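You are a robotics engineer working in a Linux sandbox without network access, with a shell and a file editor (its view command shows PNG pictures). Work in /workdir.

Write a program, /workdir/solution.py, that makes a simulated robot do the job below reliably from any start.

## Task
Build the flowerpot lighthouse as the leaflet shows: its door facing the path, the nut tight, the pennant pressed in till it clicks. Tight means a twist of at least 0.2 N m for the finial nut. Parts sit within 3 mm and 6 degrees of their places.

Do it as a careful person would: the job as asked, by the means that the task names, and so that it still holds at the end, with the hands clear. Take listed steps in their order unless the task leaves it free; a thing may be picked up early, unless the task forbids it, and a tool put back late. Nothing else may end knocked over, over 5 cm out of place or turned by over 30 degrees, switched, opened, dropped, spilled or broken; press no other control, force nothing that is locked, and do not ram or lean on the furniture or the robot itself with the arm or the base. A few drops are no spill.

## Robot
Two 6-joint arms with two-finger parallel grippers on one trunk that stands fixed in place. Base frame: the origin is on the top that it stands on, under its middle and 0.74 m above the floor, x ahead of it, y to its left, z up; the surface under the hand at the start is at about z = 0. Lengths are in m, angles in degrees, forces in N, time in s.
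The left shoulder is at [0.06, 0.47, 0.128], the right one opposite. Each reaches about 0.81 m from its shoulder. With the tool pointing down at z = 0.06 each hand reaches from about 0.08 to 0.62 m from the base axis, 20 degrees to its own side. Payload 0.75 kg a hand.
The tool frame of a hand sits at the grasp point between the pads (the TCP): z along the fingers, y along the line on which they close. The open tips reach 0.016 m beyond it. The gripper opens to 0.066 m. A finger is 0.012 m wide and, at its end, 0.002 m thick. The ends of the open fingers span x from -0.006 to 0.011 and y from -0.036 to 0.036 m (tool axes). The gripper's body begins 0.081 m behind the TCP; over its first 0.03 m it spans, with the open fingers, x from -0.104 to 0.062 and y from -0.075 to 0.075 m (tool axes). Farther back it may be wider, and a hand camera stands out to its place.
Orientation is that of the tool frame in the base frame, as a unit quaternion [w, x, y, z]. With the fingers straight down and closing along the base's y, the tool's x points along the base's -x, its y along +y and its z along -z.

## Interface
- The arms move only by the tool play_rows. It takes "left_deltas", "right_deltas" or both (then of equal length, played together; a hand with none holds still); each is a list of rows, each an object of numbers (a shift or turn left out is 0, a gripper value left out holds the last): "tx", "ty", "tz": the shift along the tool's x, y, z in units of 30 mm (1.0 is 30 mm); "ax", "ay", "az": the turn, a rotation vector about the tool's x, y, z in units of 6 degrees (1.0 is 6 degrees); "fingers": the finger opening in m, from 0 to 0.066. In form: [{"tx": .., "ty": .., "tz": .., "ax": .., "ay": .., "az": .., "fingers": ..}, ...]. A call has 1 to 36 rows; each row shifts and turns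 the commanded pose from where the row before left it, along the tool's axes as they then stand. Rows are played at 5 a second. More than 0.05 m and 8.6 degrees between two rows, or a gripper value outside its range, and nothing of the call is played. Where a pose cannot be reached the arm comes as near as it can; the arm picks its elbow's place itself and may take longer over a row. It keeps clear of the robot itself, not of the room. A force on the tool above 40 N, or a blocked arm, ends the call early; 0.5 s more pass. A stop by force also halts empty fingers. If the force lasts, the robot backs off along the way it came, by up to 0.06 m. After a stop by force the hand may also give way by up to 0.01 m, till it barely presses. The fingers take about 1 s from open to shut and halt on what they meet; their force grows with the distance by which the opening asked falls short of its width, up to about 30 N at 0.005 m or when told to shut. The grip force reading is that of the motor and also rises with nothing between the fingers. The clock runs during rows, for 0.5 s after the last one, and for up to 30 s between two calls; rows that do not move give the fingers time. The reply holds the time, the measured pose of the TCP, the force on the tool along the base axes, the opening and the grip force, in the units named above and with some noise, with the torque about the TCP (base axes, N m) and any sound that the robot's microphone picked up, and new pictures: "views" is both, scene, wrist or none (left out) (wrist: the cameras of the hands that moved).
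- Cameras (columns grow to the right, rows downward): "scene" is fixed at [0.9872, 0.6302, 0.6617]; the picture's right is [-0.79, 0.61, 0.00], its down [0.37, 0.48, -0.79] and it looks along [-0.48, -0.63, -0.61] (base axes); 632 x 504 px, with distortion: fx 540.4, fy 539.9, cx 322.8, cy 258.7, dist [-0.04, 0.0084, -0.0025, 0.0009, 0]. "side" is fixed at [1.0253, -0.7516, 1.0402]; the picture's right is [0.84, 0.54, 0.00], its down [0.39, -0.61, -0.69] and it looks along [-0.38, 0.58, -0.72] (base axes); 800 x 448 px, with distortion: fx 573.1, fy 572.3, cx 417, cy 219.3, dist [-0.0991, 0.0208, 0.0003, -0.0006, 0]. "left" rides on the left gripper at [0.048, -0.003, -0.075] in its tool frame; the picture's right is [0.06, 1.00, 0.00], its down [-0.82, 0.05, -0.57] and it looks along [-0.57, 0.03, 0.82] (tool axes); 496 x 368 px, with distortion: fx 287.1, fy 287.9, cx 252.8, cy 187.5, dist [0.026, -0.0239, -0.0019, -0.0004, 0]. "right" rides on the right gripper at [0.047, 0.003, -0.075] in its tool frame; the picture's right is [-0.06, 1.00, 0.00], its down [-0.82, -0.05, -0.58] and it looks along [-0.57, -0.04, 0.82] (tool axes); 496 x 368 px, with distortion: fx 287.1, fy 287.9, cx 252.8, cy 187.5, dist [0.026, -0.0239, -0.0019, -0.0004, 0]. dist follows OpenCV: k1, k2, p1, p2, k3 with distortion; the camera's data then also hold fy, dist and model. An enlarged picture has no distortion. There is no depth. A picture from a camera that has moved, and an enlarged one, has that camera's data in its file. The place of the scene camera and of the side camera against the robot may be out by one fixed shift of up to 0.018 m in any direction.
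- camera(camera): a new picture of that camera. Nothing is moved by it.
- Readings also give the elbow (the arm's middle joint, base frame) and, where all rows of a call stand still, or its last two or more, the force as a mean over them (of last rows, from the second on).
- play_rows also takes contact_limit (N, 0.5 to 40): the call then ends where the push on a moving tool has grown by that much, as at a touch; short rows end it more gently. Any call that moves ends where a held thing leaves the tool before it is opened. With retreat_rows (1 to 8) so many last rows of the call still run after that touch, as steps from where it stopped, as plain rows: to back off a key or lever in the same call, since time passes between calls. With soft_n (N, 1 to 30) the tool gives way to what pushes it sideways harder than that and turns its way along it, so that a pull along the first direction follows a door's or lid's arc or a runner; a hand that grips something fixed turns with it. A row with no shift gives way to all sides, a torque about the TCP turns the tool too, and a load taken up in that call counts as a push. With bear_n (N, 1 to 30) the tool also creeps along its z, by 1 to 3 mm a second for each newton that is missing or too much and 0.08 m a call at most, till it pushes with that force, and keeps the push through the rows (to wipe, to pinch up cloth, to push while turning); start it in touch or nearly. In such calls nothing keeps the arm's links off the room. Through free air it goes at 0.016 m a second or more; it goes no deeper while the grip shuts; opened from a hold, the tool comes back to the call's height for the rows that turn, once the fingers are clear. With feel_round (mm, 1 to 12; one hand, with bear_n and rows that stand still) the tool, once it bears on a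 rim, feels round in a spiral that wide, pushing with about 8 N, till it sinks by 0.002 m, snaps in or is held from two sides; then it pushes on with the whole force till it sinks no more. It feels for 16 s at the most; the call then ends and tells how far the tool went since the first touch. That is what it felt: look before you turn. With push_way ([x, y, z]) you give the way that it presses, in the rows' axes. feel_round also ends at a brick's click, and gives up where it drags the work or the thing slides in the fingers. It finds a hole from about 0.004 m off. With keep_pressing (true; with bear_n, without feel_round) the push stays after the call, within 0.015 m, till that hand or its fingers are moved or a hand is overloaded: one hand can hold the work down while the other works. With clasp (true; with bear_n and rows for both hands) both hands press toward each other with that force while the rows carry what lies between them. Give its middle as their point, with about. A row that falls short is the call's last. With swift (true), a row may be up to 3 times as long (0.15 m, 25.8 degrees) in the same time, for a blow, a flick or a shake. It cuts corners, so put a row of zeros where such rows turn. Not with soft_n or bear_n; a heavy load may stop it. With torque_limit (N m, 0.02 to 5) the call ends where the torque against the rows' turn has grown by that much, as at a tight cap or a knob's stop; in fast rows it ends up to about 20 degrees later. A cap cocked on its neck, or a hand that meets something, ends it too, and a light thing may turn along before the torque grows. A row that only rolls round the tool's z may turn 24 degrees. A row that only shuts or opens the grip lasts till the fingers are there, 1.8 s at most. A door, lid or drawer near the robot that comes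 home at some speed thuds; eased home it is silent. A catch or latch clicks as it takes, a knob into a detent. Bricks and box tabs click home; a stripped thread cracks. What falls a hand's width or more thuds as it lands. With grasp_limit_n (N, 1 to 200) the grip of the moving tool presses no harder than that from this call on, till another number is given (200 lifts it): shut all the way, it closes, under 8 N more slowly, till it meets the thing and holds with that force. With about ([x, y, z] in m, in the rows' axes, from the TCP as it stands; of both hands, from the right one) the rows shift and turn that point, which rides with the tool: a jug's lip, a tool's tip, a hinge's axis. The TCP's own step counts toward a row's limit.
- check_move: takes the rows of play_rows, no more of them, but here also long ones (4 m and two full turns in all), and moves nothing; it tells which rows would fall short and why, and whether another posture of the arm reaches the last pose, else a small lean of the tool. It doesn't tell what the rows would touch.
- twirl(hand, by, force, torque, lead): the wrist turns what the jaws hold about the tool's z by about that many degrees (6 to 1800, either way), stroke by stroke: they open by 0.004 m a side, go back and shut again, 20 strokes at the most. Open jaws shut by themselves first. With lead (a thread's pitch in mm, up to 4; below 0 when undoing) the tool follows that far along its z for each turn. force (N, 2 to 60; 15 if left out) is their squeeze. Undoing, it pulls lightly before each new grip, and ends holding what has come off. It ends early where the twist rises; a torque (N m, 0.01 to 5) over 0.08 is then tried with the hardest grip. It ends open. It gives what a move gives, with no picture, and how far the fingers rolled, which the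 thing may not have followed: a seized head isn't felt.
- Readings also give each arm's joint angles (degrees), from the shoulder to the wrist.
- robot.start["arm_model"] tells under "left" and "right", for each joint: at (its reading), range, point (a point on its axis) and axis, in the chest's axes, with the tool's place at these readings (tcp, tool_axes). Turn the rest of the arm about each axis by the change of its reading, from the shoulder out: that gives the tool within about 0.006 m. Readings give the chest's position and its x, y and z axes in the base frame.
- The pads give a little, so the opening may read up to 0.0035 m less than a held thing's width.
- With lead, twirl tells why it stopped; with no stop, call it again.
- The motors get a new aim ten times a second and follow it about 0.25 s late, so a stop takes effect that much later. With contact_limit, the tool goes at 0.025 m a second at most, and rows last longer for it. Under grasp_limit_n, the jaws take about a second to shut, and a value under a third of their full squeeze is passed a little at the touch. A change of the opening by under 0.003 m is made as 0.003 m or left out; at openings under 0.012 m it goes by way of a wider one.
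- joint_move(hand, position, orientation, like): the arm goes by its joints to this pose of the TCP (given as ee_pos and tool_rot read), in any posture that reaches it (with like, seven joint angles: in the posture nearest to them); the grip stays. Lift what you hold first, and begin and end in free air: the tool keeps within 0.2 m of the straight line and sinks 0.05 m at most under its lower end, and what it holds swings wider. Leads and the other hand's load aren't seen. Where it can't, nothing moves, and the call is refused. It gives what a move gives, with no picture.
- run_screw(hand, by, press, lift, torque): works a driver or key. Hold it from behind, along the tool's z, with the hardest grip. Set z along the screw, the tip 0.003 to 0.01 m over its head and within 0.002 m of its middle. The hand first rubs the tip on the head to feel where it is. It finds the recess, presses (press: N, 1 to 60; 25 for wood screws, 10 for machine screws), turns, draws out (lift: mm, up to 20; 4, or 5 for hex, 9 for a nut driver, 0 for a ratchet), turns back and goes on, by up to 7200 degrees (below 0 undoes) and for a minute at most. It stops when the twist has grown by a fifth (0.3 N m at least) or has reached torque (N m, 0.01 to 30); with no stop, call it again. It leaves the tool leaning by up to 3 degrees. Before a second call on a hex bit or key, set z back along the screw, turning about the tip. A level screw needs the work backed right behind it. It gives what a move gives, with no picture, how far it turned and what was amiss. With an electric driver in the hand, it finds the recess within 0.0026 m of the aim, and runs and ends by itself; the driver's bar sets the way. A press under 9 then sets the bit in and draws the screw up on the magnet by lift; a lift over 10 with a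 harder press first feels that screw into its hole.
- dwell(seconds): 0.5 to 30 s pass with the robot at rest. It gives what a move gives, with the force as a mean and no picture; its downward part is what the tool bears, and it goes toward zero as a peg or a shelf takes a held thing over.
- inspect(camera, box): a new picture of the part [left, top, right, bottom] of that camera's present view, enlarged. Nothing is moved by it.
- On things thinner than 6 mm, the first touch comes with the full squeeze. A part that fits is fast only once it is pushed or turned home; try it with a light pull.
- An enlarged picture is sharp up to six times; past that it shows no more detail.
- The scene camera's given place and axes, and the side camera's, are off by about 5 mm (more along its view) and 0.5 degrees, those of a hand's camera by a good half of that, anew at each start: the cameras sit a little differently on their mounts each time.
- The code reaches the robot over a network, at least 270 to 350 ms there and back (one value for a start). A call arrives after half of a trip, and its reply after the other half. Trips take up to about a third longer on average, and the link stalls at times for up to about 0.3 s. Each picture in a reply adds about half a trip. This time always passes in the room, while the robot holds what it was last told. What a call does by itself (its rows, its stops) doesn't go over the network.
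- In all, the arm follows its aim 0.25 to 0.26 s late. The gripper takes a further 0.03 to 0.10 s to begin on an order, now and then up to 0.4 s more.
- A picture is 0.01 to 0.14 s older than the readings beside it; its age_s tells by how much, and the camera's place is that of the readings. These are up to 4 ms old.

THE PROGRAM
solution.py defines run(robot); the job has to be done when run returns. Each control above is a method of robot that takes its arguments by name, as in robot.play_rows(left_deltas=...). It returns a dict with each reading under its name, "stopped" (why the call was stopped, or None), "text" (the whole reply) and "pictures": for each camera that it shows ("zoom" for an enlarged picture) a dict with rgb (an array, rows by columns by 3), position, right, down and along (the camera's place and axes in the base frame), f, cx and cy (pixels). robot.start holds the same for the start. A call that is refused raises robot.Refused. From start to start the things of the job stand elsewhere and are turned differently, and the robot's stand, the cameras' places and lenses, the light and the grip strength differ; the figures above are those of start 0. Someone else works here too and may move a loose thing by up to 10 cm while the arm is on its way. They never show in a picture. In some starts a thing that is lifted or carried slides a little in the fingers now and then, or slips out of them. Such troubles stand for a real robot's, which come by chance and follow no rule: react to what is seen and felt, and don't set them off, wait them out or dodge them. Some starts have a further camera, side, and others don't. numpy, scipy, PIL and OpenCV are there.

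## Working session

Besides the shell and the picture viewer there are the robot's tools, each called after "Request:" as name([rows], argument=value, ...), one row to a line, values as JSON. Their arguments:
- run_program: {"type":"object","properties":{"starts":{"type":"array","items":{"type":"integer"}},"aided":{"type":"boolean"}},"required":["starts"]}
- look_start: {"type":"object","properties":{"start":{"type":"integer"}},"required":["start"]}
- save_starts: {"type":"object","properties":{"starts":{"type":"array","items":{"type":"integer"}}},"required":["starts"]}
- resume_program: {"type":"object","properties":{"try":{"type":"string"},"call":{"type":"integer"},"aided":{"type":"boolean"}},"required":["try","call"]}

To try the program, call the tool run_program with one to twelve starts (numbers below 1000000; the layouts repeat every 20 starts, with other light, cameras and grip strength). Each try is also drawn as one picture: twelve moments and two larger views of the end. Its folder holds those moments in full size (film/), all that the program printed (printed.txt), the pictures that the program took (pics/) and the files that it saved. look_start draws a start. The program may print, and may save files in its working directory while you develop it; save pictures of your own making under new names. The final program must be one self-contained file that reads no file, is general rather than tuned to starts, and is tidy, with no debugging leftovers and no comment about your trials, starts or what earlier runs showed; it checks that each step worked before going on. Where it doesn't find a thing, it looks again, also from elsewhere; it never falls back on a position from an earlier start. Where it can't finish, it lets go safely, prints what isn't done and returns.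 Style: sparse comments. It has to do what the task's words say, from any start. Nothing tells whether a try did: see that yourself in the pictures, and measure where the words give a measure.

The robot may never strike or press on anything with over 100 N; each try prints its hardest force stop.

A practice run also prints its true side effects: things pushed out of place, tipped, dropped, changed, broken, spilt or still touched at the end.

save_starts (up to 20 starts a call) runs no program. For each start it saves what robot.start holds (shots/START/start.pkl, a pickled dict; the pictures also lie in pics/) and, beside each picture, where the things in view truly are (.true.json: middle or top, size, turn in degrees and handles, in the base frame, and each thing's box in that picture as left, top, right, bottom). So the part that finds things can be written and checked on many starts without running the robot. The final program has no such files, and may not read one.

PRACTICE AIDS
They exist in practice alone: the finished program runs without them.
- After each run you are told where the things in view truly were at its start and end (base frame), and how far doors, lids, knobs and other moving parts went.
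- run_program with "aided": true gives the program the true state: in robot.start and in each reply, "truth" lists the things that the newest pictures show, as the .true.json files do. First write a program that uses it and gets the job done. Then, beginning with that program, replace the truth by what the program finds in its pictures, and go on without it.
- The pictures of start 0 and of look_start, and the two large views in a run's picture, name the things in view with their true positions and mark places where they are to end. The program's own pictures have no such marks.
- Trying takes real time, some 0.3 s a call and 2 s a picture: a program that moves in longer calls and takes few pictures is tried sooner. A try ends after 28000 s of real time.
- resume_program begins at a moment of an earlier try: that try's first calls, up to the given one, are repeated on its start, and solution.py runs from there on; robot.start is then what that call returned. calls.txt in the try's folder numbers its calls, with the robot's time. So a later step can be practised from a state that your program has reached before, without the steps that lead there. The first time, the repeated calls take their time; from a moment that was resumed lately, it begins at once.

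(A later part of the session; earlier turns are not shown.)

```bash
cd /workdir; cat src/h_job.py
```

```text
# ---------------------------------------------------------------- the job

ON_TABLE = np.r_[0.7 * MM, 0.7 * MM, 0.2 * MM, 0.05 * DEG, 0.05 * DEG, 0.3 * DEG]
ON_THREAD = np.r_[0.4 * MM, 0.4 * MM, 0.7 * MM, 0.1 * DEG, 0.1 * DEG, 0.1 * DEG]
PITCH, HARDEST = 1.25 * MM, 200
FORCES = {"base": HARDEST, "nut": 20, "pennant": HARDEST}


class Builder(Survey):
    """Puts the parts together in the leaflet's order."""

    def __init__(self, robot):
        super().__init__(robot)
        self.steps, self.done, self.plan = {}, [], None

    @property
    def todo(self):
        return [(step, part) for part, step in self.steps.items() if part not in self.done]

    def build(self):
        self.persist(self.survey)
        for step in STEPS:
            self.steps[next(t for t in self.things + self.lost if t.name == step.name and t not in self.steps)] = step
        CHECK(self, "surveyed")  # DEV
        self.finish()

    def finish(self):
        for _ in range(2 * len(STEPS)):
            if not self.todo:
                self.persist(self.inspect)
                if not self.todo:
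                    return
            self.persist(self.mount, *self.todo[0])
            CHECK(self, self.done[-1].name)  # DEV

    def persist(self, job, *arguments):
        for attempt in range(7):
            try:
                if attempt:
                    self.recover()
                return job(*arguments)
            except Trouble as trouble:
                print(trouble)
                say("TROUBLE", trouble, traceback.extract_tb(trouble.__traceback__)[1:][-4:] and [f.name for f in traceback.extract_tb(trouble.__traceback__)])  # DEV
        raise Trouble("giving up")

    def inspect(self):
        for arm in self.arms:
            self.park(arm)
        self.review(self.base.middle)

    def find(self, thing):
        super().find(thing)
        if thing in self.done and thing in self.things and self.seated(thing):
            thing.ride(self.base)
        elif thing in self.done:
            self.done.remove(thing)

    def mount(self, step, part):
        self.review(self.base.middle)
        if part in self.things and not self.seated(part):
            self.review(part.middle)
        for thing in [t for t in self.lost if t is part or t.name == "base"]:
            self.find(thing)
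            if thing in self.lost:
                raise Trouble(f"the {thing.name} is nowhere to be seen")
        for _ in range(4):
            if not self.seated(part):
                if part.name in ("tree", "hut", "large"):
                    self.arrange_base()
                self.move(step, part)
        if not self.seated(part):
            raise Trouble(f"the {part.name} does not reach its seat")
        part.ride(self.base)
        if last_touch := {"large": self.face_path, "nut": self.tighten, "pennant": self.press_home}.get(part.name):
            last_touch(part)
        self.done.append(part)
        say("DONE", part.name, self.offset(part) / MM, tilt_of(part.local) / DEG, yaw_of(part.local) / DEG)  # DEV

    def offset(self, part):
        """Where a part's mouth is, from where it will be when the part is seated."""
        step = self.steps[part]
        return carry(inv(self.base.pose) @ part.pose, UP * step.mouth) - step.seat - UP * step.mouth

    def seated(self, part):
        off, at = self.offset(part), inv(self.base.pose) @ part.pose
        if part.name in ("nut", "pennant"):
            return norm(off[:2]) < 3 * MM and abs(off[2]) < 0.01 and tilt_of(at) < 10 * DEG
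        askew = part.name == "hut" and abs(np.sin(yaw_of(at))) > 0.08
        return norm(off[:2]) < 2 * MM and abs(off[2]) < 2 * MM and tilt_of(at) < 4.5 * DEG and not askew

    def guesses(self, thing):
        if thing not in self.done + [part for _, part in self.todo[:1]]:
            return [thing.pose]
        step, spin = self.steps[thing], rz(yaw_of(inv(self.base.pose) @ thing.pose) * (thing.name != "hut"))
        return [thing.pose] + [self.base.pose @ pose(spin, step.seat + UP * z) for z in np.arange(0, step.depth, 7 * MM)]

    # ------------------------------------------------------------ taking and leaving

    def approach(self, arm, part, grasp, turn):
        self.make_way(arm)
        self.travel(arm, arm.solve(backed(grasp.at(part.pose, turn))), grasp.opening(turn))
        arm.anchor()
        loose = {thing: 2 * ON_TABLE if thing is self.base else spread(1.5, 2) for thing in part.lineage()[::-1]}
        views = self.observe(arm, part.middle, loose, max(part.shape.size * 0.8, 0.06))
        goal = grasp.at(part.pose, turn)
        if part.name == "large":
            find_door(part, views, self.things)
        near = shifted(backed(goal, 0.014), UP * 2 * MM)
        arm.slide(near)
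        arm.settle(near, 2 * MM, 3 * MM, 2 * DEG)
        arm.slide(goal)
        arm.settle(goal, 1.2 * MM, 1.5 * MM, 2 * DEG, tries=5)
        say("   at grasp", gap(goal, arm.hand.pose) / spread(1, 1), arm.force)  # DEV

    def seize(self, arm, part, grasp, turn, force):
        arm.grip(0, force)
        say("   shut", arm.opening / MM, grasp.span(turn) / MM, arm.force, PX[0].last[arm.name + "_gripper_force"])  # DEV
        if not -4.5 * MM < arm.opening - grasp.span(turn) < 6 * MM:
            arm.grip(grasp.opening(turn))
            raise Trouble(f"the {part.name} is not between the fingers")
        if part.name == "hut":
            part.pose = part.pose @ pose(rz(skew(turn)))
        if part.lineage()[-1] is not self.base:
            held = inv(arm.hand.pose) @ part.pose
            part.pose = arm.hand.pose @ shifted(held, -carry(held, UP * grasp.height) * [0, 1, 0])
        part.ride(arm.hand)
        arm.held = part

    def pick(self, part, plan):
        arm, self.plan = plan.arm, plan
        say("PLAN", part.name, arm.name, round(plan.cost, 1), "lean", round(plan.grasp.lean / DEG), plan.grasp.flip, plan.grasp.height / MM, round(plan.turn / DEG), round(plan.end_turn / DEG), plan.end.at[:3, 3] / MM)  # DEV
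        part.pose = plan.start.at
        self.approach(arm, part, plan.grasp, plan.turn)
        self.seize(arm, part, plan.grasp, plan.turn, FORCES.get(part.name, 15))

    def let_go(self, arm):
        """Eases the grip, so that the part finds its own rest, then opens the fingers and draws them back."""
        for opening in arm.opening + np.array([5, 14]) * MM:
            arm.play([arm.aim] * 4, opening)
        if arm.held:
            arm.held.ride(None)
        arm.held = None
        arm.slide(backed(arm.hand.pose))

    def move(self, step, part):
        """Takes a part to its seat, or to a station on the way there."""
        if part.name == "large":
            find_door(part, self.watch(part.middle, 0.06), self.things)
        seat = seat_place(self.things, part, self.base.pose, step)
        if not (plan := plan_part(self.arms, self.things, part, seat)):
            raise Trouble(f"no hand can take the {part.name}")
        arm = plan.arm
        self.pick(part, plan)
        arm.slide(shifted(arm.hand.pose, UP * plan.start.rise))
        if plan.end is seat:
            self.insert(arm, part, plan.grasp.at(seat.at, plan.end_turn))
        else:
            self.set_down(arm, plan.end.at, plan.grasp.at(plan.end.at, plan.end_turn))
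        self.let_go(arm)
        if plan.end is seat and part.name not in ("nut", "pennant"):
            part.pose = shifted(part.pose, -UP * self.offset(part)[2])
        self.observe(arm, part.middle, {part: spread(1.5, 2.5), self.base: ON_TABLE}, 0.07)
        say("   left at", self.offset(part) / MM, tilt_of(part.pose) / DEG)  # DEV

    def set_down(self, arm, at, hand):
        """Rests what is held at a pose; the hand's planned pose tells how it is turned."""
        part = arm.held
        self.travel(arm, arm.solve(shifted(hand, UP * 0.04)))
        with contextlib.suppress(Trouble):
            self.observe(arm, part.middle - UP * 0.015, {part: spread(1.5, 3)}, 0.07)
        held = hand @ part.local
        goal = pose(swing(held[:3, 2], at[:3, 2]) @ held[:3, :3], at[:3, 3]) @ inv(part.local)
        if (q := arm.solve(goal)) is None or self.obstacles(arm).clearance(arm, q, arm.opening) < -MM:
            goal = shifted(hand, UP * max(at[2, 3] - held[2, 3], 0))
        arm.slide(shifted(goal, UP * 7 * MM))
        arm.settle(shifted(goal, UP * 6 * MM), 2 * MM, 2.5 * MM, 1 * DEG)
        arm.lower(goal)

    def insert(self, arm, part, hand):
        """Brings what is held over its seat, lines it up by eye and lets it down."""
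        step, base = self.steps[part], self.base
        arrival, self.link.heard = inv(base.pose) @ hand, ""

        def raised(height):
            spin = yaw_of(arrival @ part.local)
            right = np.round(spin / np.pi) * np.pi if part.name == "hut" else 0
            if part.name in ("hut", "large", "pennant") and abs(spin - right) < 12 * DEG:
                spin = right
            return base.pose @ pose(rz(spin), step.seat + UP * height) @ inv(part.local)

        def look(sigma):
            point = carry(base.pose, step.seat + UP * (self.offset(part)[2] + part.shape.middle[2] / 2))
            self.observe(arm, point, {part: sigma, base: ON_TABLE})
            say("   seen", (self.offset(part) - UP * step.depth) / MM, tilt_of(part.pose) / DEG, arm.force)  # DEV

        self.travel(arm, arm.solve(raised(step.depth + step.mouth + 0.02)))
        look(spread(1.5, 3))
        if (q := arm.solve(raised(0))) is None or self.obstacles(arm).clearance(arm, q, arm.opening) < -2 * MM:
            raise Trouble(f"the {part.name} sits badly in the fingers")
        for _ in range(9):
            if self.offset(part)[2] > step.depth + 10 * MM:
                arm.slide(raised(step.depth + 6 * MM))
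            arm.settle(raised(step.depth + 4 * MM), 0.5 * MM, 2 * MM, 1.2 * DEG, carry(part.pose, UP * step.mouth))
            look(spread(0.5, 1))
            if norm(self.offset(part)[:2]) > 1 * MM:
                continue
            arm.slide(raised(step.depth - 10 * MM), 4 * MM, learn=0)
            look(spread(1, 2))
            if self.offset(part)[2] < step.depth - step.caught:
                break
            arm.slide(shifted(arm.hand.pose, UP * 5 * MM))
        else:
            raise Trouble(f"the {part.name} does not go in")
        if part.name == "nut":
            self.start_thread(arm, part)
        elif part.name == "pennant":
            self.push(arm, 9)
        elif step.depth > 0.02:
            arm.slide(raised(5 * MM), learn=0)
            arm.lower(raised(0))
        say("   seat", self.offset(part) / MM, arm.force)  # DEV

    def arrange_base(self):
        """Carries the base, by its rod, to where both hands reach it well."""
        base = self.base
        for _ in range(3):
            if not (plan := plan_base(self.arms, self.things, base, [t for t in self.todo if t[1] in self.things])):
                return
            arm, bias = plan.arm, plan.arm.bias
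            self.pick(base, plan)
            way = [at @ inv(base.local) for at in base_way(base.pose, plan.end.at)]
            lifted = shifted(arm.hand.pose, UP * BASE_LIFT)
            arm.bear(UP * 6)
            arm.slide(lifted, 4 * MM)
            arm.settle(lifted, 4 * MM, 3 * MM, 2 * DEG)
            say("   lifted", gap(lifted, arm.hand.pose) / spread(1, 1), arm.force)  # DEV
            arm.follow(list(itertools.accumulate(way, lambda q, M: arm.chain.refine(M, q), initial=arm.q))[1:])
            arm.lower(plan.end.at @ inv(base.local))
            arm.bear(np.zeros(3))
            arm.bias = bias
            self.let_go(arm)
            lay_flat(base, [])
            self.observe(arm, base.middle, {base: spread(3, 2) * FLAT}, 0.14)
            say("   base", gap(plan.end.at, base.pose) / spread(1, 1))  # DEV

    # ------------------------------------------------------------ turning and pressing

    def stroke(self, part):
        """Turns a part on the rod, by one stroke, toward the way that the leaflet shows."""
        arm, grasp, turn, most = plan_stroke(self.arms, grasps(part.name), self.things, part, -yaw_of(part.local))
        self.approach(arm, part, grasp, turn)
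        M, axis, angle = arm.hand.pose, part.pose[:3, 3], np.clip(-yaw_of(part.local), *sorted((0, most)))
        say("STROKE", part.name, arm.name, round(grasp.lean / DEG), grasp.flip, round(most / DEG), round(angle / DEG, 1))  # DEV
        self.seize(arm, part, grasp, turn, 15)
        arm.swivel(M, axis, angle)
        arm.settle(turned_about(M, rz(angle), axis), 1.5 * MM, 3 * MM, 0.8 * DEG, tries=3)
        self.let_go(arm)
        part.ride(self.base)
        part.local = pose(rz(yaw_of(part.local)), self.steps[part].seat)
        return self.observe(arm, part.middle, {self.base: 2 * ON_TABLE, part: spread(1, 3)}, 0.08)

    def face_path(self, pot):
        views = self.watch(pot.middle, 0.06)
        for _ in range(10):
            if not find_door(pot, views, self.things):
                door = carry(pot.pose, DOOR_MIDLINE[3])
                arm, q = self.vantage(door, -pot.pose[:3, 1])
                self.make_way(arm)
                self.travel(arm, q, WIDE)
                views = views + self.observe(arm, pot.middle, {self.base: ON_TABLE, pot: spread(0.5, 0.5)})
                views = [view.frozen() for view in views]
            elif abs(yaw_of(pot.local)) > 2.5 * DEG:
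                views = self.stroke(pot)
            else:
                return
        raise Trouble("the door does not face the path")

    def start_thread(self, arm, nut):
        """Gives the nut its first stroke while it is still held."""
        _, grasp, turn, angle = plan_stroke([arm], [self.plan.grasp], self.things, nut, -np.pi)
        M, axis = arm.hand.pose, nut.pose[:3, 3]
        back = wrap(turn - yaw_of(inv(nut.local) @ inv(grasp.hand)))
        arm.swivel(M, axis, back, MM, learn=0)
        arm.swivel(turned_about(M, rz(back), axis), axis, angle, 3 * MM, learn=0)
        say("   first stroke", round(back / DEG), round(angle / DEG))  # DEV

    def wind(self, arm, nut, M, angle):
        """One stroke on the nut; tells whether it held against the pads or took the base along."""
        axis, yaw, pieces = nut.pose[:3, 3], yaw_of(self.base.pose), 1 if self.offset(nut)[2] > 1.2 * MM else 4
        arm.grip(0, HARDEST)
        openings, dragged = [arm.opening], False
        if not 20 * MM < arm.opening < 29 * MM:
            raise Trouble("the nut is not between the fingers")
        for k in range(pieces):
            arm.swivel(turned_about(M, rz(angle * k / pieces), axis), axis, angle / pieces, learn=0)
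            openings.append(arm.opening)
            if pieces > 1:
                self.observe(arm, self.base.middle, {self.base: ON_TABLE * [2, 2, 1, 1, 1, 10]}, 0.14)
                if dragged := wrap(yaw - yaw_of(self.base.pose)) > 8 * DEG:
                    break
        say("   wind", self.offset(nut) / MM, np.array(openings) / MM, round(wrap(yaw_of(self.base.pose) - yaw) / DEG, 1), arm.force, arm.moment * 100, TRUE("nut"), TRUE("base"))  # DEV
        arm.grip(0.039)
        arm.swivel(turned_about(M, rz(angle * (k + 1) / pieces), nut.pose[:3, 3]), nut.pose[:3, 3], -angle * (k + 1) / pieces)
        return pieces > 1 and (dragged or np.max(openings - np.minimum.accumulate(openings)) > 0.6 * MM)

    def tighten(self, nut):
        nut.local = pose(p=UP * nut.local[2, 3])
        arm, grasp, turn, angle = plan_stroke(self.arms, grasps("nut"), self.things, nut, -np.pi)
        say("WIND", arm.name, round(grasp.lean / DEG), grasp.flip, grasp.height / MM, round(angle / DEG))  # DEV
        heading, start, refusals = yaw_of(nut.pose) + turn, self.offset(nut)[2], 0
        self.approach(arm, nut, grasp, turn)
        for strokes in itertools.count(1):
            nut.local = pose(p=UP * nut.local[2, 3])
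            M = grasp.at(pose(p=nut.pose[:3, 3]), heading)
            arm.settle(M, 0.8 * MM, 2 * MM, 3 * DEG, tries=3)
            refusals += self.wind(arm, nut, M, angle)
            if refusals == 2:
                return self.let_go(arm)
            self.observe(arm, nut.middle - UP * 0.02, {self.base: 2 * ON_TABLE, nut: ON_THREAD})
            if strokes * -angle / (2 * np.pi) * PITCH > start - self.offset(nut)[2] + 3 * MM:
                raise Trouble("the nut does not get tighter")

    @property
    def clicked(self):
        return "snap" in self.link.heard or "click" in self.link.heard

    def push(self, arm, most):
        """Presses down ever harder, till a click, a slip or that force."""
        start, rest = arm.hand.pose, arm.force[2]
        for force in np.arange(3, most + 12, 2):
            arm.bear(-UP * force)
            slip = gap(start, arm.hand.pose)
            say("   push", force, slip / spread(1, 1), arm.force, self.link.heard)  # DEV
            if self.clicked or arm.force[2] - rest > most or norm(slip[:2]) > 4 * MM or slip[2] < -14 * MM:
                break
        arm.bear(np.zeros(3))

    def press_home(self, pennant):
        for _ in range(4):
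            if abs(yaw_of(pennant.local)) > 3.5 * DEG and not self.clicked:
                self.stroke(pennant)
        if self.clicked:
            return
        CHECK(self, "flag")  # DEV
        arm, heading = plan_press(self.arms, pennant)
        self.make_way(arm)
        self.travel(arm, arm.solve(pressing(pennant, heading, 0.03)), 0)
        for height in (8 * MM, 3 * MM):
            self.observe(arm, pennant.middle, {self.base: ON_TABLE, pennant: spread(1, 1)})
            arm.slide(pressing(pennant, heading, height))
            arm.settle(pressing(pennant, heading, height), 0.6 * MM, 2 * MM)
        arm.lower(pressing(pennant, heading, 0))
        self.push(arm, 32)
        arm.slide(shifted(arm.hand.pose, UP * 0.03))
        if not self.clicked:
            raise Trouble("the pennant has not clicked")

    # ------------------------------------------------------------ after trouble

    def give_back(self, arm):
        """Leaves what is held on the rod, on the table or where it came from."""
        part, plan = arm.held, self.plan
        arm.grip(0)
        if arm.opening < 3 * MM:
            arm.held = None
            self.lose(part)
            arm.slide(shifted(arm.hand.pose, UP * np.clip(0.12 - arm.hand.pose[2, 3], 0.01, 0.06)))
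            return
        if part is self.base:
            arm.lower(shifted(arm.hand.pose, -UP * part.pose[2, 3]))
        elif norm(self.offset(part)[:2]) > 4 * MM or self.offset(part)[2] > self.steps[part].depth - MM:
            arm.slide(shifted(arm.hand.pose, UP * 0.02))
            place, turn = plan_return(self.things, part, plan)
            self.set_down(arm, place.at, plan.grasp.at(place.at, turn))
        self.let_go(arm)

    def recover(self):
        """Gets both hands empty and clear."""
        for arm in self.arms:
            arm.bear(np.zeros(3))
            if arm.held:
                self.give_back(arm)
            elif self.obstacles(arm).clearance(arm, arm.q, arm.opening) < 8 * MM:
                self.let_go(arm)
        for arm in self.arms:
            self.park(arm)


def run(robot):
    builder = Builder(robot)
    try:
        builder.build()
    except Trouble:
        with contextlib.suppress(Trouble):
            builder.recover()
    if missing := [step.name for step, _ in builder.todo] if builder.steps else PARTS:
        print("Not done:", ", ".join(missing))
```

```bash
cd /workdir; cat src/d_arm.py
```

```text
# ---------------------------------------------------------------- the arms

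LIMITS = np.array([[-170, -100, 24, -168, -100, -168], [170, 67, 170, 168, 121, 168]]) * DEG
LINK_MASS = (0, 0.8, 0.79, 0.32, 0.41, 0.75)
LINK_MIDDLE = np.array([(0, 0, 0), (20, 0, 200), (0, 0, 105), (0, 0, 50), (0, 0, 47), (-20, 0, -90)]) * MM
UPPER_ARM, WIDE = np.array([0.05955, 0, 0.3]), 0.066


class Chain:
    """An arm's joints, with the small errors that calibration finds."""

    def __init__(self, sign, errors=np.zeros(12)):
        self.sign, self.offsets = sign, errors[:6]
        self.root = nudged(pose(p=(0.06, -sign * 0.47, 0.128)), errors[6:12])

    def links(self, q):
        q, s = q + self.offsets, self.sign
        steps = (pose(rz(s * q[0])), pose(ry(q[1])), pose(ry(q[2]), UPPER_ARM), pose(rz(s * q[3]), 0.2 * UP),
                 pose(ry(q[4]), 0.1 * UP), pose(rz(s * q[5]), 0.2 * UP))
        return list(itertools.accumulate(steps, np.matmul, initial=self.root))[1:]

    def tool(self, q):
        return self.links(q)[-1]

    def jacobian(self, q):
        links = self.links(q)
        axes = np.array([M[:3, k] * (self.sign if k == 2 else 1) for M, k in zip(links, (2, 1, 1, 2, 1, 2))])
        return np.c_[np.cross(axes, links[-1][:3, 3] - np.array(links)[:, :3, 3]), axes].T

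    def weight(self, q):
        """The torque of the arm's own weight on each joint."""
        links, axes = self.links(q), self.jacobian(q)[3:].T
        middles = np.array([carry(M, c) for M, c in zip(links, LINK_MIDDLE)])
        return np.array([np.cross(LINK_MASS[j:] @ (middles[j:] - links[j][:3, 3]), -9.81 * UP) @ axes[j]
                         for j in range(6)])

    def solve(self, M):
        """The joint angles for one tool pose or many, with the forearm rolled least; NaN where out of reach."""
        M = inv(self.root) @ M
        x, y, z = np.moveaxis(M[..., :3, 3] - 0.2 * M[..., :3, 2], -1, 0)
        upper, crook, span = 0.30585, 0.19595, np.clip(np.sqrt(x * x + y * y + z * z), 0.05, 0.6058)
        waist = np.arctan2(y, x)
        elbow = np.arccos((span ** 2 - upper ** 2 - 0.09) / (0.6 * upper)) + crook
        shoulder = (np.arctan2(np.hypot(x, y), z) - crook
                    - np.arccos((span ** 2 + upper ** 2 - 0.09) / (2 * span * upper)))
        W = ry(-shoulder - elbow) @ rz(-waist) @ M[..., :3, :3]
        roll, twist = np.arctan2(W[..., 1, 2], W[..., 0, 2]), np.arctan2(W[..., 2, 1], -W[..., 2, 0])
        bend, s = np.arccos(W[..., 2, 2].clip(-1, 1)), self.sign
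        q = wrap(np.stack([np.stack([s * waist, shoulder, elbow, s * (roll + k * np.pi), bend * (1 - 2 * k),
                                     s * (twist + k * np.pi)], -1) for k in (0, 1)]) - self.offsets)
        cost = np.where(((q > LIMITS[0]) & (q < LIMITS[1])).all(-1), np.abs(q[..., 3]) - 0.5 * np.sign(q[..., 4]), 9)
        return np.where(cost.min(0)[..., None] < 9, np.where((cost[0] < cost[1])[..., None], *q), np.nan)

    def refine(self, M, q, rounds=3):
        """Joint angles near q for a tool pose; at a straight wrist the place is kept rather than the turn."""
        w = 1 / spread(1, 1)
        for _ in range(rounds):
            J = self.jacobian(q) * w[:, None]
            q = q + np.linalg.solve(J.T @ J + 20 * np.eye(6), J.T @ (gap(self.tool(q), M) * w))
        return q


def leaning(point, heading, lean):
    """A tool pose with the fingers closing level, leaning from straight down toward a heading."""
    return pose(rz(heading) @ ry(np.pi - lean), point)


def eased(length):
    """Shares of a move from row to row, for a move that is so many full rows long."""
    n = int(length + min(length, 2)) + 1
    speed = np.minimum(np.minimum(np.arange(n) + 1, n - np.arange(n)), 3)
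    return np.cumsum(speed) / speed.sum()


SAG = np.array([0, 0.13, 0.11, 0.6, 0.35, 0]) * DEG
SLACK = np.array([0.25, 0.55, 0.45, 0.15, 0.1, 0.25]) * DEG
STIFFNESS = np.array([100, 250, 215, 62, 150, 50])
ERROR_SPREAD = np.r_[[2 * DEG] * 6, spread(8, 0.5), spread(4, 0.6)]


class Link:
    """The robot's controls, with a record of what its microphone has picked up."""

    def __init__(self, robot):
        self.robot, self.start, self.heard, self.arms = robot, robot.start, "", []

    def call(self, control, **arguments):
        try:
            reply = getattr(self.robot, control)(**arguments)
        except self.robot.Refused as refusal:
            raise Trouble(f"{control} was refused: {refusal}") from None
        self.heard += str(reply.get("heard", ""))
        return reply


class Arm:
    """One arm with its soft joints, its camera and what it holds."""

    def __init__(self, link, name):
        self.link, self.name, self.sign = link, name, 1 if name == "right" else -1
        self.nominal, self.chain = Chain(self.sign), Chain(self.sign)
        self.errors, self.bias, self.push, self.sightings = np.zeros(18), np.zeros(6), np.zeros(3), []
        self.hand, self.held = Frame(np.eye(4), PALM, "hand"), None
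        self.fingers = {side: Frame(np.eye(4), shape, "finger", self.hand) for side, shape in FINGERS.items()}
        self.links = {k: Frame(np.eye(4), shape, "arm") for k, shape in LINKS.items()}
        self.body = [self.hand, *self.fingers.values(), *self.links.values()]
        self.shoulder = self.nominal.root[:3, 3]
        self.note(link.start)
        self.aim, self.adrift = self.q + self.droop(self.q), False
        self.camera = Frame(camera_pose(link.start["pictures"][name]), parent=self.hand)
        self.mount, self.mount_seen = self.camera.local, None

    def note(self, reply):
        q = np.delete(reply[self.name + "_joint angles"], 2) * DEG
        J = self.nominal.jacobian(q)[:3]
        miss = reply[self.name + "_ee_pos"] - self.nominal.tool(q)[:3, 3]
        self.q = q + J.T @ np.linalg.solve(J @ J.T + 0.02 * np.eye(3), miss)
        self.opening, self.force, self.moment = (np.array(reply[f"{self.name}_{reading}"])[()]
                                                 for reading in ("opening", "ft_force", "moment"))
        self.arrange(self.q, self.opening)

    def arrange(self, q, opening):
        links = self.chain.links(q)
        self.hand.local = links[-1]
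        for k, link in self.links.items():
            link.local = links[k]
        for side, finger in self.fingers.items():
            finger.local = pose(p=(0, side * opening / 2, 0))

    def bearing(self, point):
        return np.arctan2(point[1] - self.shoulder[1], point[0] - self.shoulder[0])

    def reach(self, M):
        return norm((M[:3, 3] - self.shoulder)[:2])

    def solve(self, M):
        q = self.chain.solve(M)
        return None if np.isnan(q[0]) else q

    # ------------------------------------------------------------ moving

    def droop(self, q):
        return self.bias - SAG * self.nominal.weight(q) + self.push @ self.nominal.jacobian(q)[:3] / STIFFNESS

    def play(self, aims, fingers=None, **limits):
        for k in range(0, len(aims), 36):
            tools, rows = [self.nominal.tool(aim) for aim in (self.aim, *aims[k:k + 36])], []
            for step in inv(tools[:-1]) @ tools[1:]:
                step = np.r_[step[:3, 3] / 0.03, rotvec(step[:3, :3]) / (6 * DEG)]
                rows.append(dict(zip(("tx", "ty", "tz", "ax", "ay", "az"), step.tolist())))
            if fingers is not None:
                rows[0]["fingers"] = float(np.clip(fingers, 0, WIDE))
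            reply = self.link.call("play_rows", **{self.name + "_deltas": rows}, **limits)
            self.aim = aims[k:k + 36][-1]
            self.note(reply)
            if reply["stopped"]:
                for arm in self.link.arms:  # a stop sets both arms' commands to where they are
                    arm.note(reply)
                    arm.aim, arm.push, arm.adrift = arm.q, np.zeros(3), True
                self.play([self.q + self.droop(self.q)])
                raise Trouble(f"the {self.name} arm stopped: {reply['stopped']}")
            if "out of reach" in reply["text"]:  # the command was altered; the motors' torques tell how
                torques = np.r_[self.force, self.moment] @ self.nominal.jacobian(self.q)
                self.aim, self.adrift = self.q - SAG * self.nominal.weight(self.q) - torques / STIFFNESS, True

    def anchor(self):
        """Sets the commanded pose outright, so that no error gathers in it from row to row."""
        if self.adrift:
            self.bias = np.zeros(6)
            self.aim, self.adrift = self.q + self.droop(self.q), False
        M = self.nominal.tool(self.aim)
        self.note(self.link.call("joint_move", hand=self.name, position=M[:3, 3].tolist(),
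                                 orientation=np.roll(Rotation.from_matrix(M[:3, :3]).as_quat(), 1).tolist(),
                                 like=np.insert(self.aim / DEG, 2, 0).tolist()))

    def follow(self, path, fingers=None, learn=0.6, **limits):
        """Plays joint angles, leading each joint by its sag and friction; in free air it learns what that lacks."""
        way, aims = np.zeros(6), []
        for before, q in zip([self.q, *path], path):
            way = np.clip(way + (q - before) / (0.05 * DEG), -1, 1)
            aims.append(q + self.droop(q) + SLACK * way)
        self.play(aims + [aims[-1]] * 2 + [aims[-1] - 0.7 * SLACK * way], fingers, **limits)
        miss = self.chain.refine(self.chain.tool(path[-1]), self.q, 1) - self.q
        JOINTS(self, aims[-1], way, path[-1], learn)  # DEV
        self.bias = np.clip(self.bias + learn * np.abs(way) * miss, -1.5 * DEG, 1.5 * DEG)

    def straight(self, goal, pace):
        start, q, path = self.hand.pose, self.q, []
        d = gap(start, goal)
        for t in eased(max(norm(d[:3]) / pace, norm(d[3:]) / (5 * DEG))):
            path.append(q := self.chain.refine(nudged(start, d * t), q))
        return path

    def slide(self, goal, pace=12 * MM, **how):
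        self.follow(self.straight(goal, pace), **how)

    def lower(self, goal):
        """Comes down till what is held rests at its goal."""
        for beyond in (3 * MM, 5 * MM, 8 * MM):
            self.slide(shifted(goal, -UP * beyond), 3 * MM, learn=0)
            if self.hand.pose[2, 3] < goal[2, 3] + 1.5 * MM:
                break

    def swivel(self, M, axis, angle, sink=0, **how):
        """Turns the hand from a pose about an upright axis."""
        q, path = self.q, []
        for t in eased(abs(angle) / (4 * DEG)):
            path.append(q := self.chain.refine(shifted(turned_about(M, rz(angle * t), axis), -UP * sink * t), q))
        self.follow(path, **how)

    def sweep(self, a, b, pace=30 * MM):
        tools = [self.chain.tool(a + (b - a) * t) for t in np.linspace(0, 1, 7)]
        steps = np.array([gap(A, B) for A, B in zip(tools, tools[1:])]) * 6
        rows = max(norm(steps[:, :3], axis=1).max() / pace, norm(steps[:, 3:], axis=1).max() / (6 * DEG),
                   np.abs(b - a).max() / (8 * DEG))
        return [a + (b - a) * t for t in eased(rows)]

    def settle(self, goal, across=0.7 * MM, height=1.5 * MM, turn=1.2 * DEG, point=None, tries=7):
        """Corrects the tool till a point on it is that near its goal; the wrist, which rubs least, does the fine work."""
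        point = np.zeros(3) if point is None else carry(inv(self.hand.pose), point)
        limit = np.r_[across, across, height, [turn] * 3]
        for _ in range(tries):
            at = self.hand.pose
            miss = np.r_[carry(goal, point) - carry(at, point), gap(at, goal)[3:]] / limit
            if max(norm(miss[:2]), abs(miss[2]), norm(miss[3:])) < 1:
                return True
            J = self.chain.jacobian(self.q)
            J[:3] += np.cross(J[3:].T, at[:3, :3] @ point).T
            J /= limit[:, None]
            for joints in ([3, 4], [0, 3, 4, 5], [0, 2, 3, 4, 5], [0, 1, 2, 3, 4, 5]):
                step, part = np.zeros(6), J[:, joints]
                step[joints] = np.linalg.solve(part.T @ part + 30 * np.eye(len(joints)), part.T @ miss)
                if norm(miss - J @ step) < 0.65:
                    break
            self.follow([self.q + step * t for t in eased(norm(miss * limit) / 0.02)])
        return False

    def bear(self, force):
        """Changes the force with which the tool presses on what it rests on, without moving on."""
        steps, aim = eased(norm(force - self.push) / 2), self.aim
        change = (force - self.push) @ self.nominal.jacobian(self.q)[:3] / STIFFNESS
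        self.push = force
        self.play([aim + change * t for t in steps] + [aim + change] * 2)

    def grip(self, opening, force=None):
        self.play([self.aim] * (1 if opening else 3), opening, **({"grasp_limit_n": force} if force else {}))

    # ------------------------------------------------------------ seeing

    def view(self, others=()):
        picture = self.link.call("camera", camera=self.name)["pictures"][self.name]
        return View(picture, self.camera, [*self.fingers.values(), *others])

    def calibrate(self):
        """Fits the errors of the joints, the stand and the camera's mount to where the camera was found to be."""
        for _ in range(4):
            chain, mount = Chain(self.sign, self.errors), nudged(self.mount, self.errors[12:])
            terms = []
            if self.mount_seen:
                terms.append((np.eye(6, 18, 12), gap(mount, self.mount_seen[0]), self.mount_seen[1]))
            for q, seen, doubt in self.sightings:
                tool = chain.tool(q)
                eye = tool @ mount
                J = np.hstack([chain.jacobian(q), np.eye(6), block_diag(tool[:3, :3], tool[:3, :3])])
                J[:3, :6] += np.cross(J[3:, :6].T, eye[:3, 3] - tool[:3, 3]).T
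                J[:3, 9:12] = np.cross(np.eye(3), eye[:3, 3] - self.shoulder).T
                terms.append((J, gap(eye, seen), doubt + covariance(spread(0.4, 0.1))))
            H, pull = np.diag(ERROR_SPREAD ** -2), -self.errors * ERROR_SPREAD ** -2
            for J, miss, doubt in terms:
                W = inv(doubt)
                W /= 1 + miss @ W @ miss / 30
                H, pull = H + J.T @ W @ J, pull + J.T @ W @ miss
            self.errors = self.errors + np.linalg.solve(H, pull)
        self.chain, self.camera.local = Chain(self.sign, self.errors), nudged(self.mount, self.errors[12:])
        self.arrange(self.q, self.opening)

    def sighted(self, doubt):
        """Holds for now to where the pictures put the hand, and learns from that if its doubt is given."""
        hand, eye = self.hand.pose, self.camera.pose
        if doubt is not None:
            T = np.eye(6)
            T[:3, 3:] = np.cross(np.eye(3), eye[:3, 3] - hand[:3, 3]).T
            self.sightings.append((self.q, eye, T @ doubt @ T.T))
            self.calibrate()
        self.chain.root = hand @ inv(self.chain.tool(self.q)) @ self.chain.root
        self.arrange(self.q, self.opening)

    def find_fingers(self):
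        """Fits the camera's mount to the fingers in its picture, open and nearly shut."""
        if len(self.sightings) > 2:
            return
        fingers, axes = list(self.fingers.values()), block_diag(*[self.hand.pose[:3, :3]] * 2)
        self.camera.local, doubt = self.mount_seen or (self.mount, covariance(ERROR_SPREAD[12:]))
        doubt = axes @ doubt @ axes.T
        for opening in (WIDE, 0.024):
            self.grip(opening)
            view, start = self.view(), self.camera.local
            score = locate(self.camera, fingers, [view], np.sqrt(np.diag(doubt)) + spread(0.5, 0.1), rounds=3)
            doubt = fit(fingers, [view], {self.camera: doubt}, (), (3, 2), {self.camera: start})[self.camera]
            LOG(None, "fingers", self, [view], fingers, score, gap(self.mount, self.camera.local))  # DEV
        self.mount_seen = self.camera.local, axes.T @ doubt @ axes
        self.calibrate()
```

```bash
cd /workdir; cat src/g_plan.py
```

```text
# ---------------------------------------------------------------- choosing grasps

GRIPS = {  # height of the pads on the part and its width there, in mm
    "large": [(54, 56)], "medium": [(46, 49)], "small": [(38, 42)], "spacer": [(26, 19), (19, 19)],
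    "saucer": [(10, 58), (4, 58)], "bead": [(15, 23), (11, 23)], "tube": [(22, 38.4), (16, 38.4)],
    "roof": [(10, 50), (5, 50)], "tree": [(25, 26)], "nut": [(10, 26), (6, 26)],
    "pennant": [(17, 13), (14, 13), (20, 13), (4, 7.8)], "hut": [(18, 49), (12, 49)],
    "base": [(190, 7.8), (130, 7.8)],
}
TURNS = np.arange(36) * 10 * DEG
STANDOFF, TIGHT, BASE_LIFT = 0.05, 0.8 * MM, 0.016
Step = collections.namedtuple("Step", "name seat depth caught mouth")
Carry = collections.namedtuple("Carry", "cost arm grasp start end turn end_turn")
LYING = {"pennant": [(-0.2, 1, 0), (-0.2, -1, 0)], "hut": [(1, 0, 0), (0, 1, 0)], "tree": [(1, 0, -0.3)],
         "nut": [(1, 0, 0)]} | dict.fromkeys(("large", "medium", "small"), [(1, 0, -0.22)])
# in mm: seat on the base; travel from first engaging to the seat; how much of that shows that the part has caught;
# height of the engaging mouth on the part
STEPS = [Step(name, *(np.array(x) * MM for x in sizes)) for name, *sizes in (
    ("tree", (-69.8, -18.2, 10.1), 12, 1.4, 0), ("hut", (71, -12, 22.2), 9, 1.4, 0),
    ("large", (0, 0, 22.8), 150, 3, 57), ("spacer", (0, 0, 84.8), 145, 3, 0), ("medium", (0, 0, 73.8), 107, 3, 49),
    ("spacer", (0, 0, 127.8), 102, 3, 0), ("small", (0, 0, 124.8), 64, 3, 41), ("saucer", (0, 0, 170.8), 59, 3, 0),
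    ("bead", (0, 0, 175.3), 55, 3, 0), ("tube", (0, 0, 175.3), 55, 3, 0), ("roof", (0, 0, 204.3), 26, 3, 0),
    ("nut", (0, 0, 221.5), 8.5, 0.5, 0), ("pennant", (0, 0, 236.5), 11, 0.5, 0))]


class Grasp:
    """A way to hold a part: a hand pose in the part's frame, still free to turn about the part's axis."""

    def __init__(self, name, height, width, lean, flip, depth):
        self.name, self.height, self.width = name, height * MM, width * MM
        self.lean, self.flip = lean * DEG, flip  # DEV
        self.hand = (leaning(UP * height * MM, 0, lean * DEG) @ pose(rz(np.pi * flip))
                     @ pose(p=(-3.4 * MM, 0, -depth * MM)))
        self.cost = 0.6 * flip + 0.15 * (depth - 10) + 0.7 * ((height, width) != GRIPS[name][0])

    def at(self, M, turn):
        return M @ pose(rz(turn)) @ self.hand

    def span(self, turn):
        return 32 * MM if self.name == "hut" and abs(np.sin(turn)) > 0.7 else self.width

    def opening(self, turn):
        spare = {"pennant": 9 * MM, "hut": 17 * MM + abs(skew(turn)) * 0.045}.get(self.name, 13 * MM)
        return min(self.span(turn) + spare, WIDE)


def skew(turn):
    return wrap(4 * turn) / 4


@functools.cache
def grasps(name):
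    return [Grasp(name, *grip, lean, flip, depth) for grip in GRIPS[name] for flip in (0, 1)
            for lean in (0, 15, 30, 40, 47, 52, 56, 60, 66, 75, 90, 105, 120, 132, 144, 160) for depth in (10, 14)]


def strain(q):
    """How awkward postures are."""
    _, _, elbow, roll, bend, twist = np.moveaxis(q, -1, 0) / DEG
    over = [(50 - elbow) / 10, (22 - abs(bend)) / 10, (bend - 105) / 8, (-bend - 85) / 8, (abs(twist) - 145) / 10]
    return np.nan_to_num(np.sum(np.maximum(over, 0) ** 2, 0) + (roll / 100) ** 2, nan=np.inf)


def backed(M, distance=STANDOFF):
    return M @ pose(p=(0, 0, -distance))


class Visit:
    """The cost of a hand coming to a part that rests at a place, and lifting it, for each turn of a grasp."""

    def __init__(self, arm, grasp, place):
        self.arm, self.grasp, self.place, self.checked = arm, grasp, place, set()
        M = grasp.at(place.at, place.turns)
        self.q = arm.chain.solve(np.array([M, backed(M, 0.02), backed(M)]
                                          + [shifted(M, UP * place.rise * share) for share in (0.25, 0.5, 1)]))
        self.cost = strain(self.q).max(0) + 0.003 * (np.ptp(self.q, axis=0) / DEG / 4).max(1) ** 2
        self.cost += 20 * M[:, 2, 2].clip(0) ** 2 + (grasp.name == "hut") * (skew(TURNS) / (11 * DEG)) ** 2
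        self.cost[np.isnan(self.cost) | (grasp.name == "hut") & (np.abs(skew(TURNS)) > 25 * DEG)] = np.inf

    def check(self, k):
        self.checked.add(k)
        least, opening = 10 * MM, self.grasp.opening(self.place.turns[k])
        for n, spare in enumerate(np.array([0, 1, 4, 1, 1, 4]) * MM):
            if least > TIGHT:
                least = self.place.obstacles[n > 2].clearance(self.arm, self.q[n, k], opening, None, least + spare,
                                                              TIGHT + spare) - spare
        self.cost[k] += (2 * MM / least) ** 2 if least > TIGHT else np.inf


class Place:
    """A pose of a part among the other things, and how far the part has to rise to leave it."""

    def __init__(self, things, part, at, rise=0.05):
        self.name, self.at, self.rise, self.visits = part.name, at, rise, {}
        others = [thing for thing in things if thing is not part]
        self.obstacles = Obstacles([*others, Frame(at, part.shape)]), Obstacles(others)
        self.on_base = floor_under(at[None, :3, 3], others)[0] > 0.02
        level = np.arctan2(at[2, 1], at[2, 0]) * (part.name != "hut" and abs(at[2, 2]) < 0.8)
        self.turns = TURNS + wrap(36 * level) / 36

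    def visit(self, arm, grasp):
        if (arm, grasp) not in self.visits:
            self.visits[arm, grasp] = Visit(arm, grasp, self)
        return self.visits[arm, grasp]


def best_pair(start, end, between, limit):
    """The cheapest turns of a grasp at both ends of a carry; clearances are checked only as they matter."""
    while True:
        total = start.cost[:, None] + end.cost + between
        a, b = np.unravel_index(np.argmin(total), total.shape)
        if not total[a, b] < limit:
            return None
        if b not in end.checked:
            end.check(b)
        elif a not in start.checked:
            start.check(a)
        else:
            return total[a, b], start.place.turns[a], end.place.turns[b]


def turn_costs(end):
    """What it costs that a part arrives turned about its own axis."""
    turn = np.abs(wrap(TURNS[None] - TURNS[:, None]))
    if end.name == "hut":
        return np.where((np.sin(turn) < 0.5) & (np.abs(skew(TURNS)) < 0.01), 0, np.inf)
    if end.name == "base" or end.name == "pennant" and tilt_of(end.at) > 45 * DEG:
        return np.where(turn < 0.01, 0, np.inf)
    return turn * {"large": 0.5, "pennant": 0.2}.get(end.name, 0)


def plan_carry(arms, starts, end, limit):
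    """The cheapest way to carry a part to a place, or None."""
    best, options, between = None, [], turn_costs(end)
    for arm, start in itertools.product(arms, starts):
        if max(arm.reach(start.at), arm.reach(end.at)) < 0.82:
            known, new = sorted((start, end), key=lambda place: -len(place.visits))
            for grasp in grasps(end.name):
                if (bound := grasp.cost + known.visit(arm, grasp).cost.min()) < limit:
                    options.append((bound + new.visit(arm, grasp).cost.min(), arm, grasp, start))
    for bound, arm, grasp, start in sorted(options, key=lambda o: o[0]):
        if bound < limit and (pair := best_pair(start.visit(arm, grasp), end.visit(arm, grasp), between,
                                                limit - grasp.cost)):
            best = Carry(pair[0] + grasp.cost, arm, grasp, start, end, *pair[1:])
            limit = best.cost - 0.15
    return best


def places(things, part):
    """Where a part is now; one that lies and has two like ends may be taken either way round."""
    base = next(thing for thing in things if thing.name == "base")
    on_rod = part is not base and norm((part.middle - base.middle)[:2]) < 0.015
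    poses = [part.pose] + [flipped(part)] * bool(part.name in TWO_ENDED and tilt_of(part.pose) > 45 * DEG)
    skin = carry(part.pose, part.shape.skin(3 * MM)[0])
    sunk = np.clip(-min([skin[:, 2].min()] + [t.distance(skin).min() for t in things if t.name == "board"]), 0, 2 * MM)
    return [Place(things, part, shifted(at, UP * sunk), max(0.25 - at[2, 3], 0.03) if on_rod else 0.05) for at in poses]


def seat_place(things, part, base, step):
    return Place(things, part, base @ pose(p=step.seat), step.depth + step.mouth + 0.02)


def stations(arms, things, part, goal, ups):
    """Free places to put a part down at, for a new grasp or the other hand; the handiest first."""
    spots, radius = grid((0.3, 0.66), (-0.42, 0.42), 0.015), norm(part.shape.box[1, :2])
    others = [thing for thing in things if thing is not part]
    floors = np.array([floor_under(spots + rz(a) @ (radius + 4 * MM, 0, 0), others) for a in np.arange(8) * np.pi / 4])
    spots[:, 2] = floors[0]
    room = np.min([t.distance(spots + UP * 0.02) if t.name != "base" else
                   norm((spots[:, None] - carry(t.pose, FITTINGS))[..., :2], axis=2).min(1) - 5 * MM
                   for t in others if t.name != "board"], 0) - radius
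    cost = 0.5 * norm(spots - part.middle, axis=1) + (0.03 / room.clip(1e-3, 0.12)) ** 2
    for point in (part.middle, goal.at[:3, 3]):
        reach = np.array([norm((spots - arm.shoulder)[:, :2], axis=1) for arm in arms])
        strains = np.maximum(np.abs(reach - 0.5) - 0.1, 0) ** 2 * 200
        cost += (strains + [[max(arm.reach(pose(p=point)) - 0.6, 0) ** 2 * 200] for arm in arms]).min(0)
    cost[(np.ptp(floors, axis=0) > 0) | (room < 0.012)] = np.inf
    rests = [rz(turn) @ swing(unit(np.array(up, float)), UP) for up in ups
             for turn in TURNS[:36 if up[2] < 1 else 18 if part.name == "hut" else 1:3]]
    for _ in range(14 if len(rests) < 12 else 6):
        if np.isfinite(cost.min()):
            spot = spots[np.argmin(cost)]
            cost += 3 * np.exp(-norm(spots - spot, axis=1) ** 2 / 0.03 ** 2)
            for R in rests:
                yield Place(things, part, pose(R, spot + lowest(part.shape, R)))


def plan_part(arms, things, part, goal):
    """The first carry on a part's way to its goal; that may lead to a station. None if it cannot be taken."""
    starts, nearer = places(things, part), None
    best = plan_carry(arms, starts, goal, 25)
    limit = (best.cost if best else 40) - (8 if part.name == "tree" else 4)
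    for ups in ([UP] * (part.name != "pennant"), LYING.get(part.name, [])):
        for station in stations(arms, things, part, goal, ups) if limit > 1 else ():
            if limit > 1 and (first := plan_carry(arms, starts, station, limit)):
                nearer = nearer or first
                if second := plan_carry(arms, [station], goal, limit - first.cost):
                    best, limit = first, first.cost + second.cost - 1
                    say("   via", np.round(station.at[:3, 3], 2), round(tilt_of(station.at) / DEG), first.cost, second.arm.name, second.cost)  # DEV
        limit -= 3
    return best or nearer


def plan_return(things, part, plan):
    """A place and a turn of the grasp for leaving a part that could not be delivered."""
    if part.name != "pennant" and plan.start.on_base:
        for place in stations([plan.arm], things, part, plan.start, [UP]):
            visit = place.visit(plan.arm, plan.grasp)
            if pair := best_pair(visit, visit, np.where(np.eye(36), 0, np.inf), 12):
                return place, pair[1]
    return plan.start, plan.turn


def plan_stroke(arms, choices, things, part, angle):
    """The grasp that turns a part on the rod farthest toward an angle."""
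    place, options = Place(things, part, part.pose, 3 * MM), []
    steps = int(np.sign(angle)) * np.arange(min(int(abs(angle) / (10 * DEG)) + 2, 12))
    for arm, grasp in itertools.product(arms, choices):
        visit = place.visit(arm, grasp)
        for k in np.flatnonzero(visit.cost < 6):
            run = (k + steps) % 36
            smooth = (visit.cost[run[1:]] < 6) & (np.abs(np.diff(visit.q[0, run], axis=0)).max(1) < 35 * DEG)
            options += [(2 * grasp.cost + visit.cost[run[:n + 1]].max() - n, visit, run[:n + 1])
                        for n in range(1, np.cumprod(smooth).sum() + 1)]

    @functools.cache
    def free(visit, k):
        opening = visit.grasp.opening(0)
        return all(place.obstacles[1].clearance(visit.arm, q, opening, None, 3 * MM, 2 * MM) > 2 * MM
                   for q in visit.q[:3, k])

    for _, visit, run in sorted(options, key=lambda o: o[0]):
        if all(free(visit, k) for k in run):
            if run[0] not in visit.checked:
                visit.check(run[0])
            if visit.cost[run[0]] < np.inf:
                return visit.arm, visit.grasp, place.turns[run[0]], steps[len(run) - 1] * 10 * DEG
    raise Trouble(f"no hand can turn the {part.name}")


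def pressing(pennant, heading, height):
    """The hand pose that has the groove between the shut fingers level over the pennant's mast."""
    top = carry(pennant.pose, UP * pennant.shape.box[1, 2])
    return leaning(top + UP * height, heading, 78 * DEG) @ pose(p=(-11.3 * MM, 0, -MM))


def plan_press(arms, pennant):
    options = [(strain(arm.chain.solve(pressing(pennant, heading, 0))) + abs(wrap(heading - arm.bearing(pennant.middle))),
                arm, heading) for arm in arms for heading in TURNS]
    return min(options, key=lambda o: o[0])[1:]


def base_clearance(things, at, lifted=0):
    """How far the rim of the base's plate stays from the other things."""
    rim = carry(at, PLATE_RIM) + UP * lifted
    return min(t.distance(rim).min() + 0.01 * (t.name == "board") for t in things
               if t.lineage()[-1].name != "base" and not (lifted and t.name == "board"))


def base_way(start, end):
    turn = wrap(yaw_of(end) - yaw_of(start))
    return [pose(rz(yaw_of(start) + turn * t), start[:3, 3] + (end - start)[:3, 3] * t + UP * BASE_LIFT)
            for t in eased(max(abs(turn) / (3 * DEG), norm((end - start)[:3, 3]) / (6 * MM)))]


def plan_base_carry(arms, things, base, end):
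    way, rest = base_way(base.pose, end)[::2], [t for t in things if t.lineage()[-1] is not base]
    if min(base_clearance(things, at, MM) for at in way) > 4 * MM:
        start, end = (Place(rest, base, at, 2 * BASE_LIFT) for at in (base.pose, end))
        for arm in sorted(arms, key=lambda a: a.reach(base.pose)):
            if plan := plan_carry([arm], [start], end, 8):
                postures = arm.chain.solve(np.array([plan.grasp.at(at, plan.turn) for at in way]))
                if (np.abs(np.diff(postures, axis=0)).max(initial=0) < 30 * DEG and strain(postures).max() < 10
                        and min(start.obstacles[1].clearance(arm, q, 0.01) for q in postures) > 2 * MM):
                    return plan


def plan_base(arms, things, base, todo):
    """The carry that brings the base to where the remaining (step, part) are easiest; None if it may stay."""
    here, rest = base.pose, [t for t in things if t.lineage()[-1] is not base]
    riders = [t for t in things if t.parent is base]

    def guess(at):
        cost = 0
        for step, part in todo:
            arm, seat = min(arms, key=lambda a: a.reach(part.pose)), at @ pose(p=step.seat)
            behind = unit((seat - at)[:2, 3]) @ unit(at[:2, 3] - arm.shoulder[:2] * [1, 1.5])
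            cost += 100 * max(arm.reach(at) - 0.58, 0) ** 2 + 4 * max(behind - 0.1, 0) * bool(step.seat[0])
        return cost

    def trial(at, limit):
        cost, stood = 0, [*rest, Frame(at, base.shape, "base"), *(Frame(at @ t.local, t.shape) for t in riders)]
        for step, part in todo:
            if step.name in ("tree", "hut", "large", "saucer") and cost < limit:
                seat = seat_place(stood, part, at, step)
                if plan := plan_carry(arms, starts[part], seat, min(5, limit - cost)):
                    cost += plan.cost
                else:
                    plan = limit - cost > 5 and plan_carry(arms, [seat], seat, min(18, 2 * (limit - cost - 5)))
                    cost += 5 + plan.cost / 2 if plan else 14
                stood = [t for t in stood if t is not part] + [Frame(at @ pose(p=step.seat), part.shape)]
        return cost

    starts = {part: places(things, part) for _, part in todo}
    best, least, options = None, guess(here) + trial(here, np.inf) - 2.5, []
    front = max(carry(here, PLATE_RIM)[:, 0].max(), 0.68)
    for shift, turn in itertools.product(grid((-0.12, 0.031), (-0.09, 0.121), 0.015), np.arange(-100, 101, 10) * DEG):
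        at = pose(rz(yaw_of(here) + turn), (here[:3, 3] + shift) * [1, 1, 0])
        if (cost := guess(at) + 0.7 * abs(turn) + 5 * norm(shift)) < least and carry(at, PLATE_RIM)[:, 0].max() < front:
            if (clear := base_clearance(things, at)) > 0.016:
                options.append((cost + (0.016 / min(clear, 0.04)) ** 3, at, np.r_[shift / 0.03, turn / 0.25]))
    order, moves = (np.array([option[k] for option in options]) for k in (0, 2))
    for _ in range(min(40, len(options))):
        k = np.argmin(order)
        cost, at, _ = options[k]
        order += 2 * np.exp(-np.sum((moves - moves[k]) ** 2, 1))
        order[k] = np.inf
        if cost < least and (cost := cost + trial(at, least - cost)) < least:
            if (plan := plan_base_carry(arms, things, base, at)) and cost + plan.cost / 2 < least:
                best, least = plan, cost + plan.cost / 2 - 0.5
    return best
```

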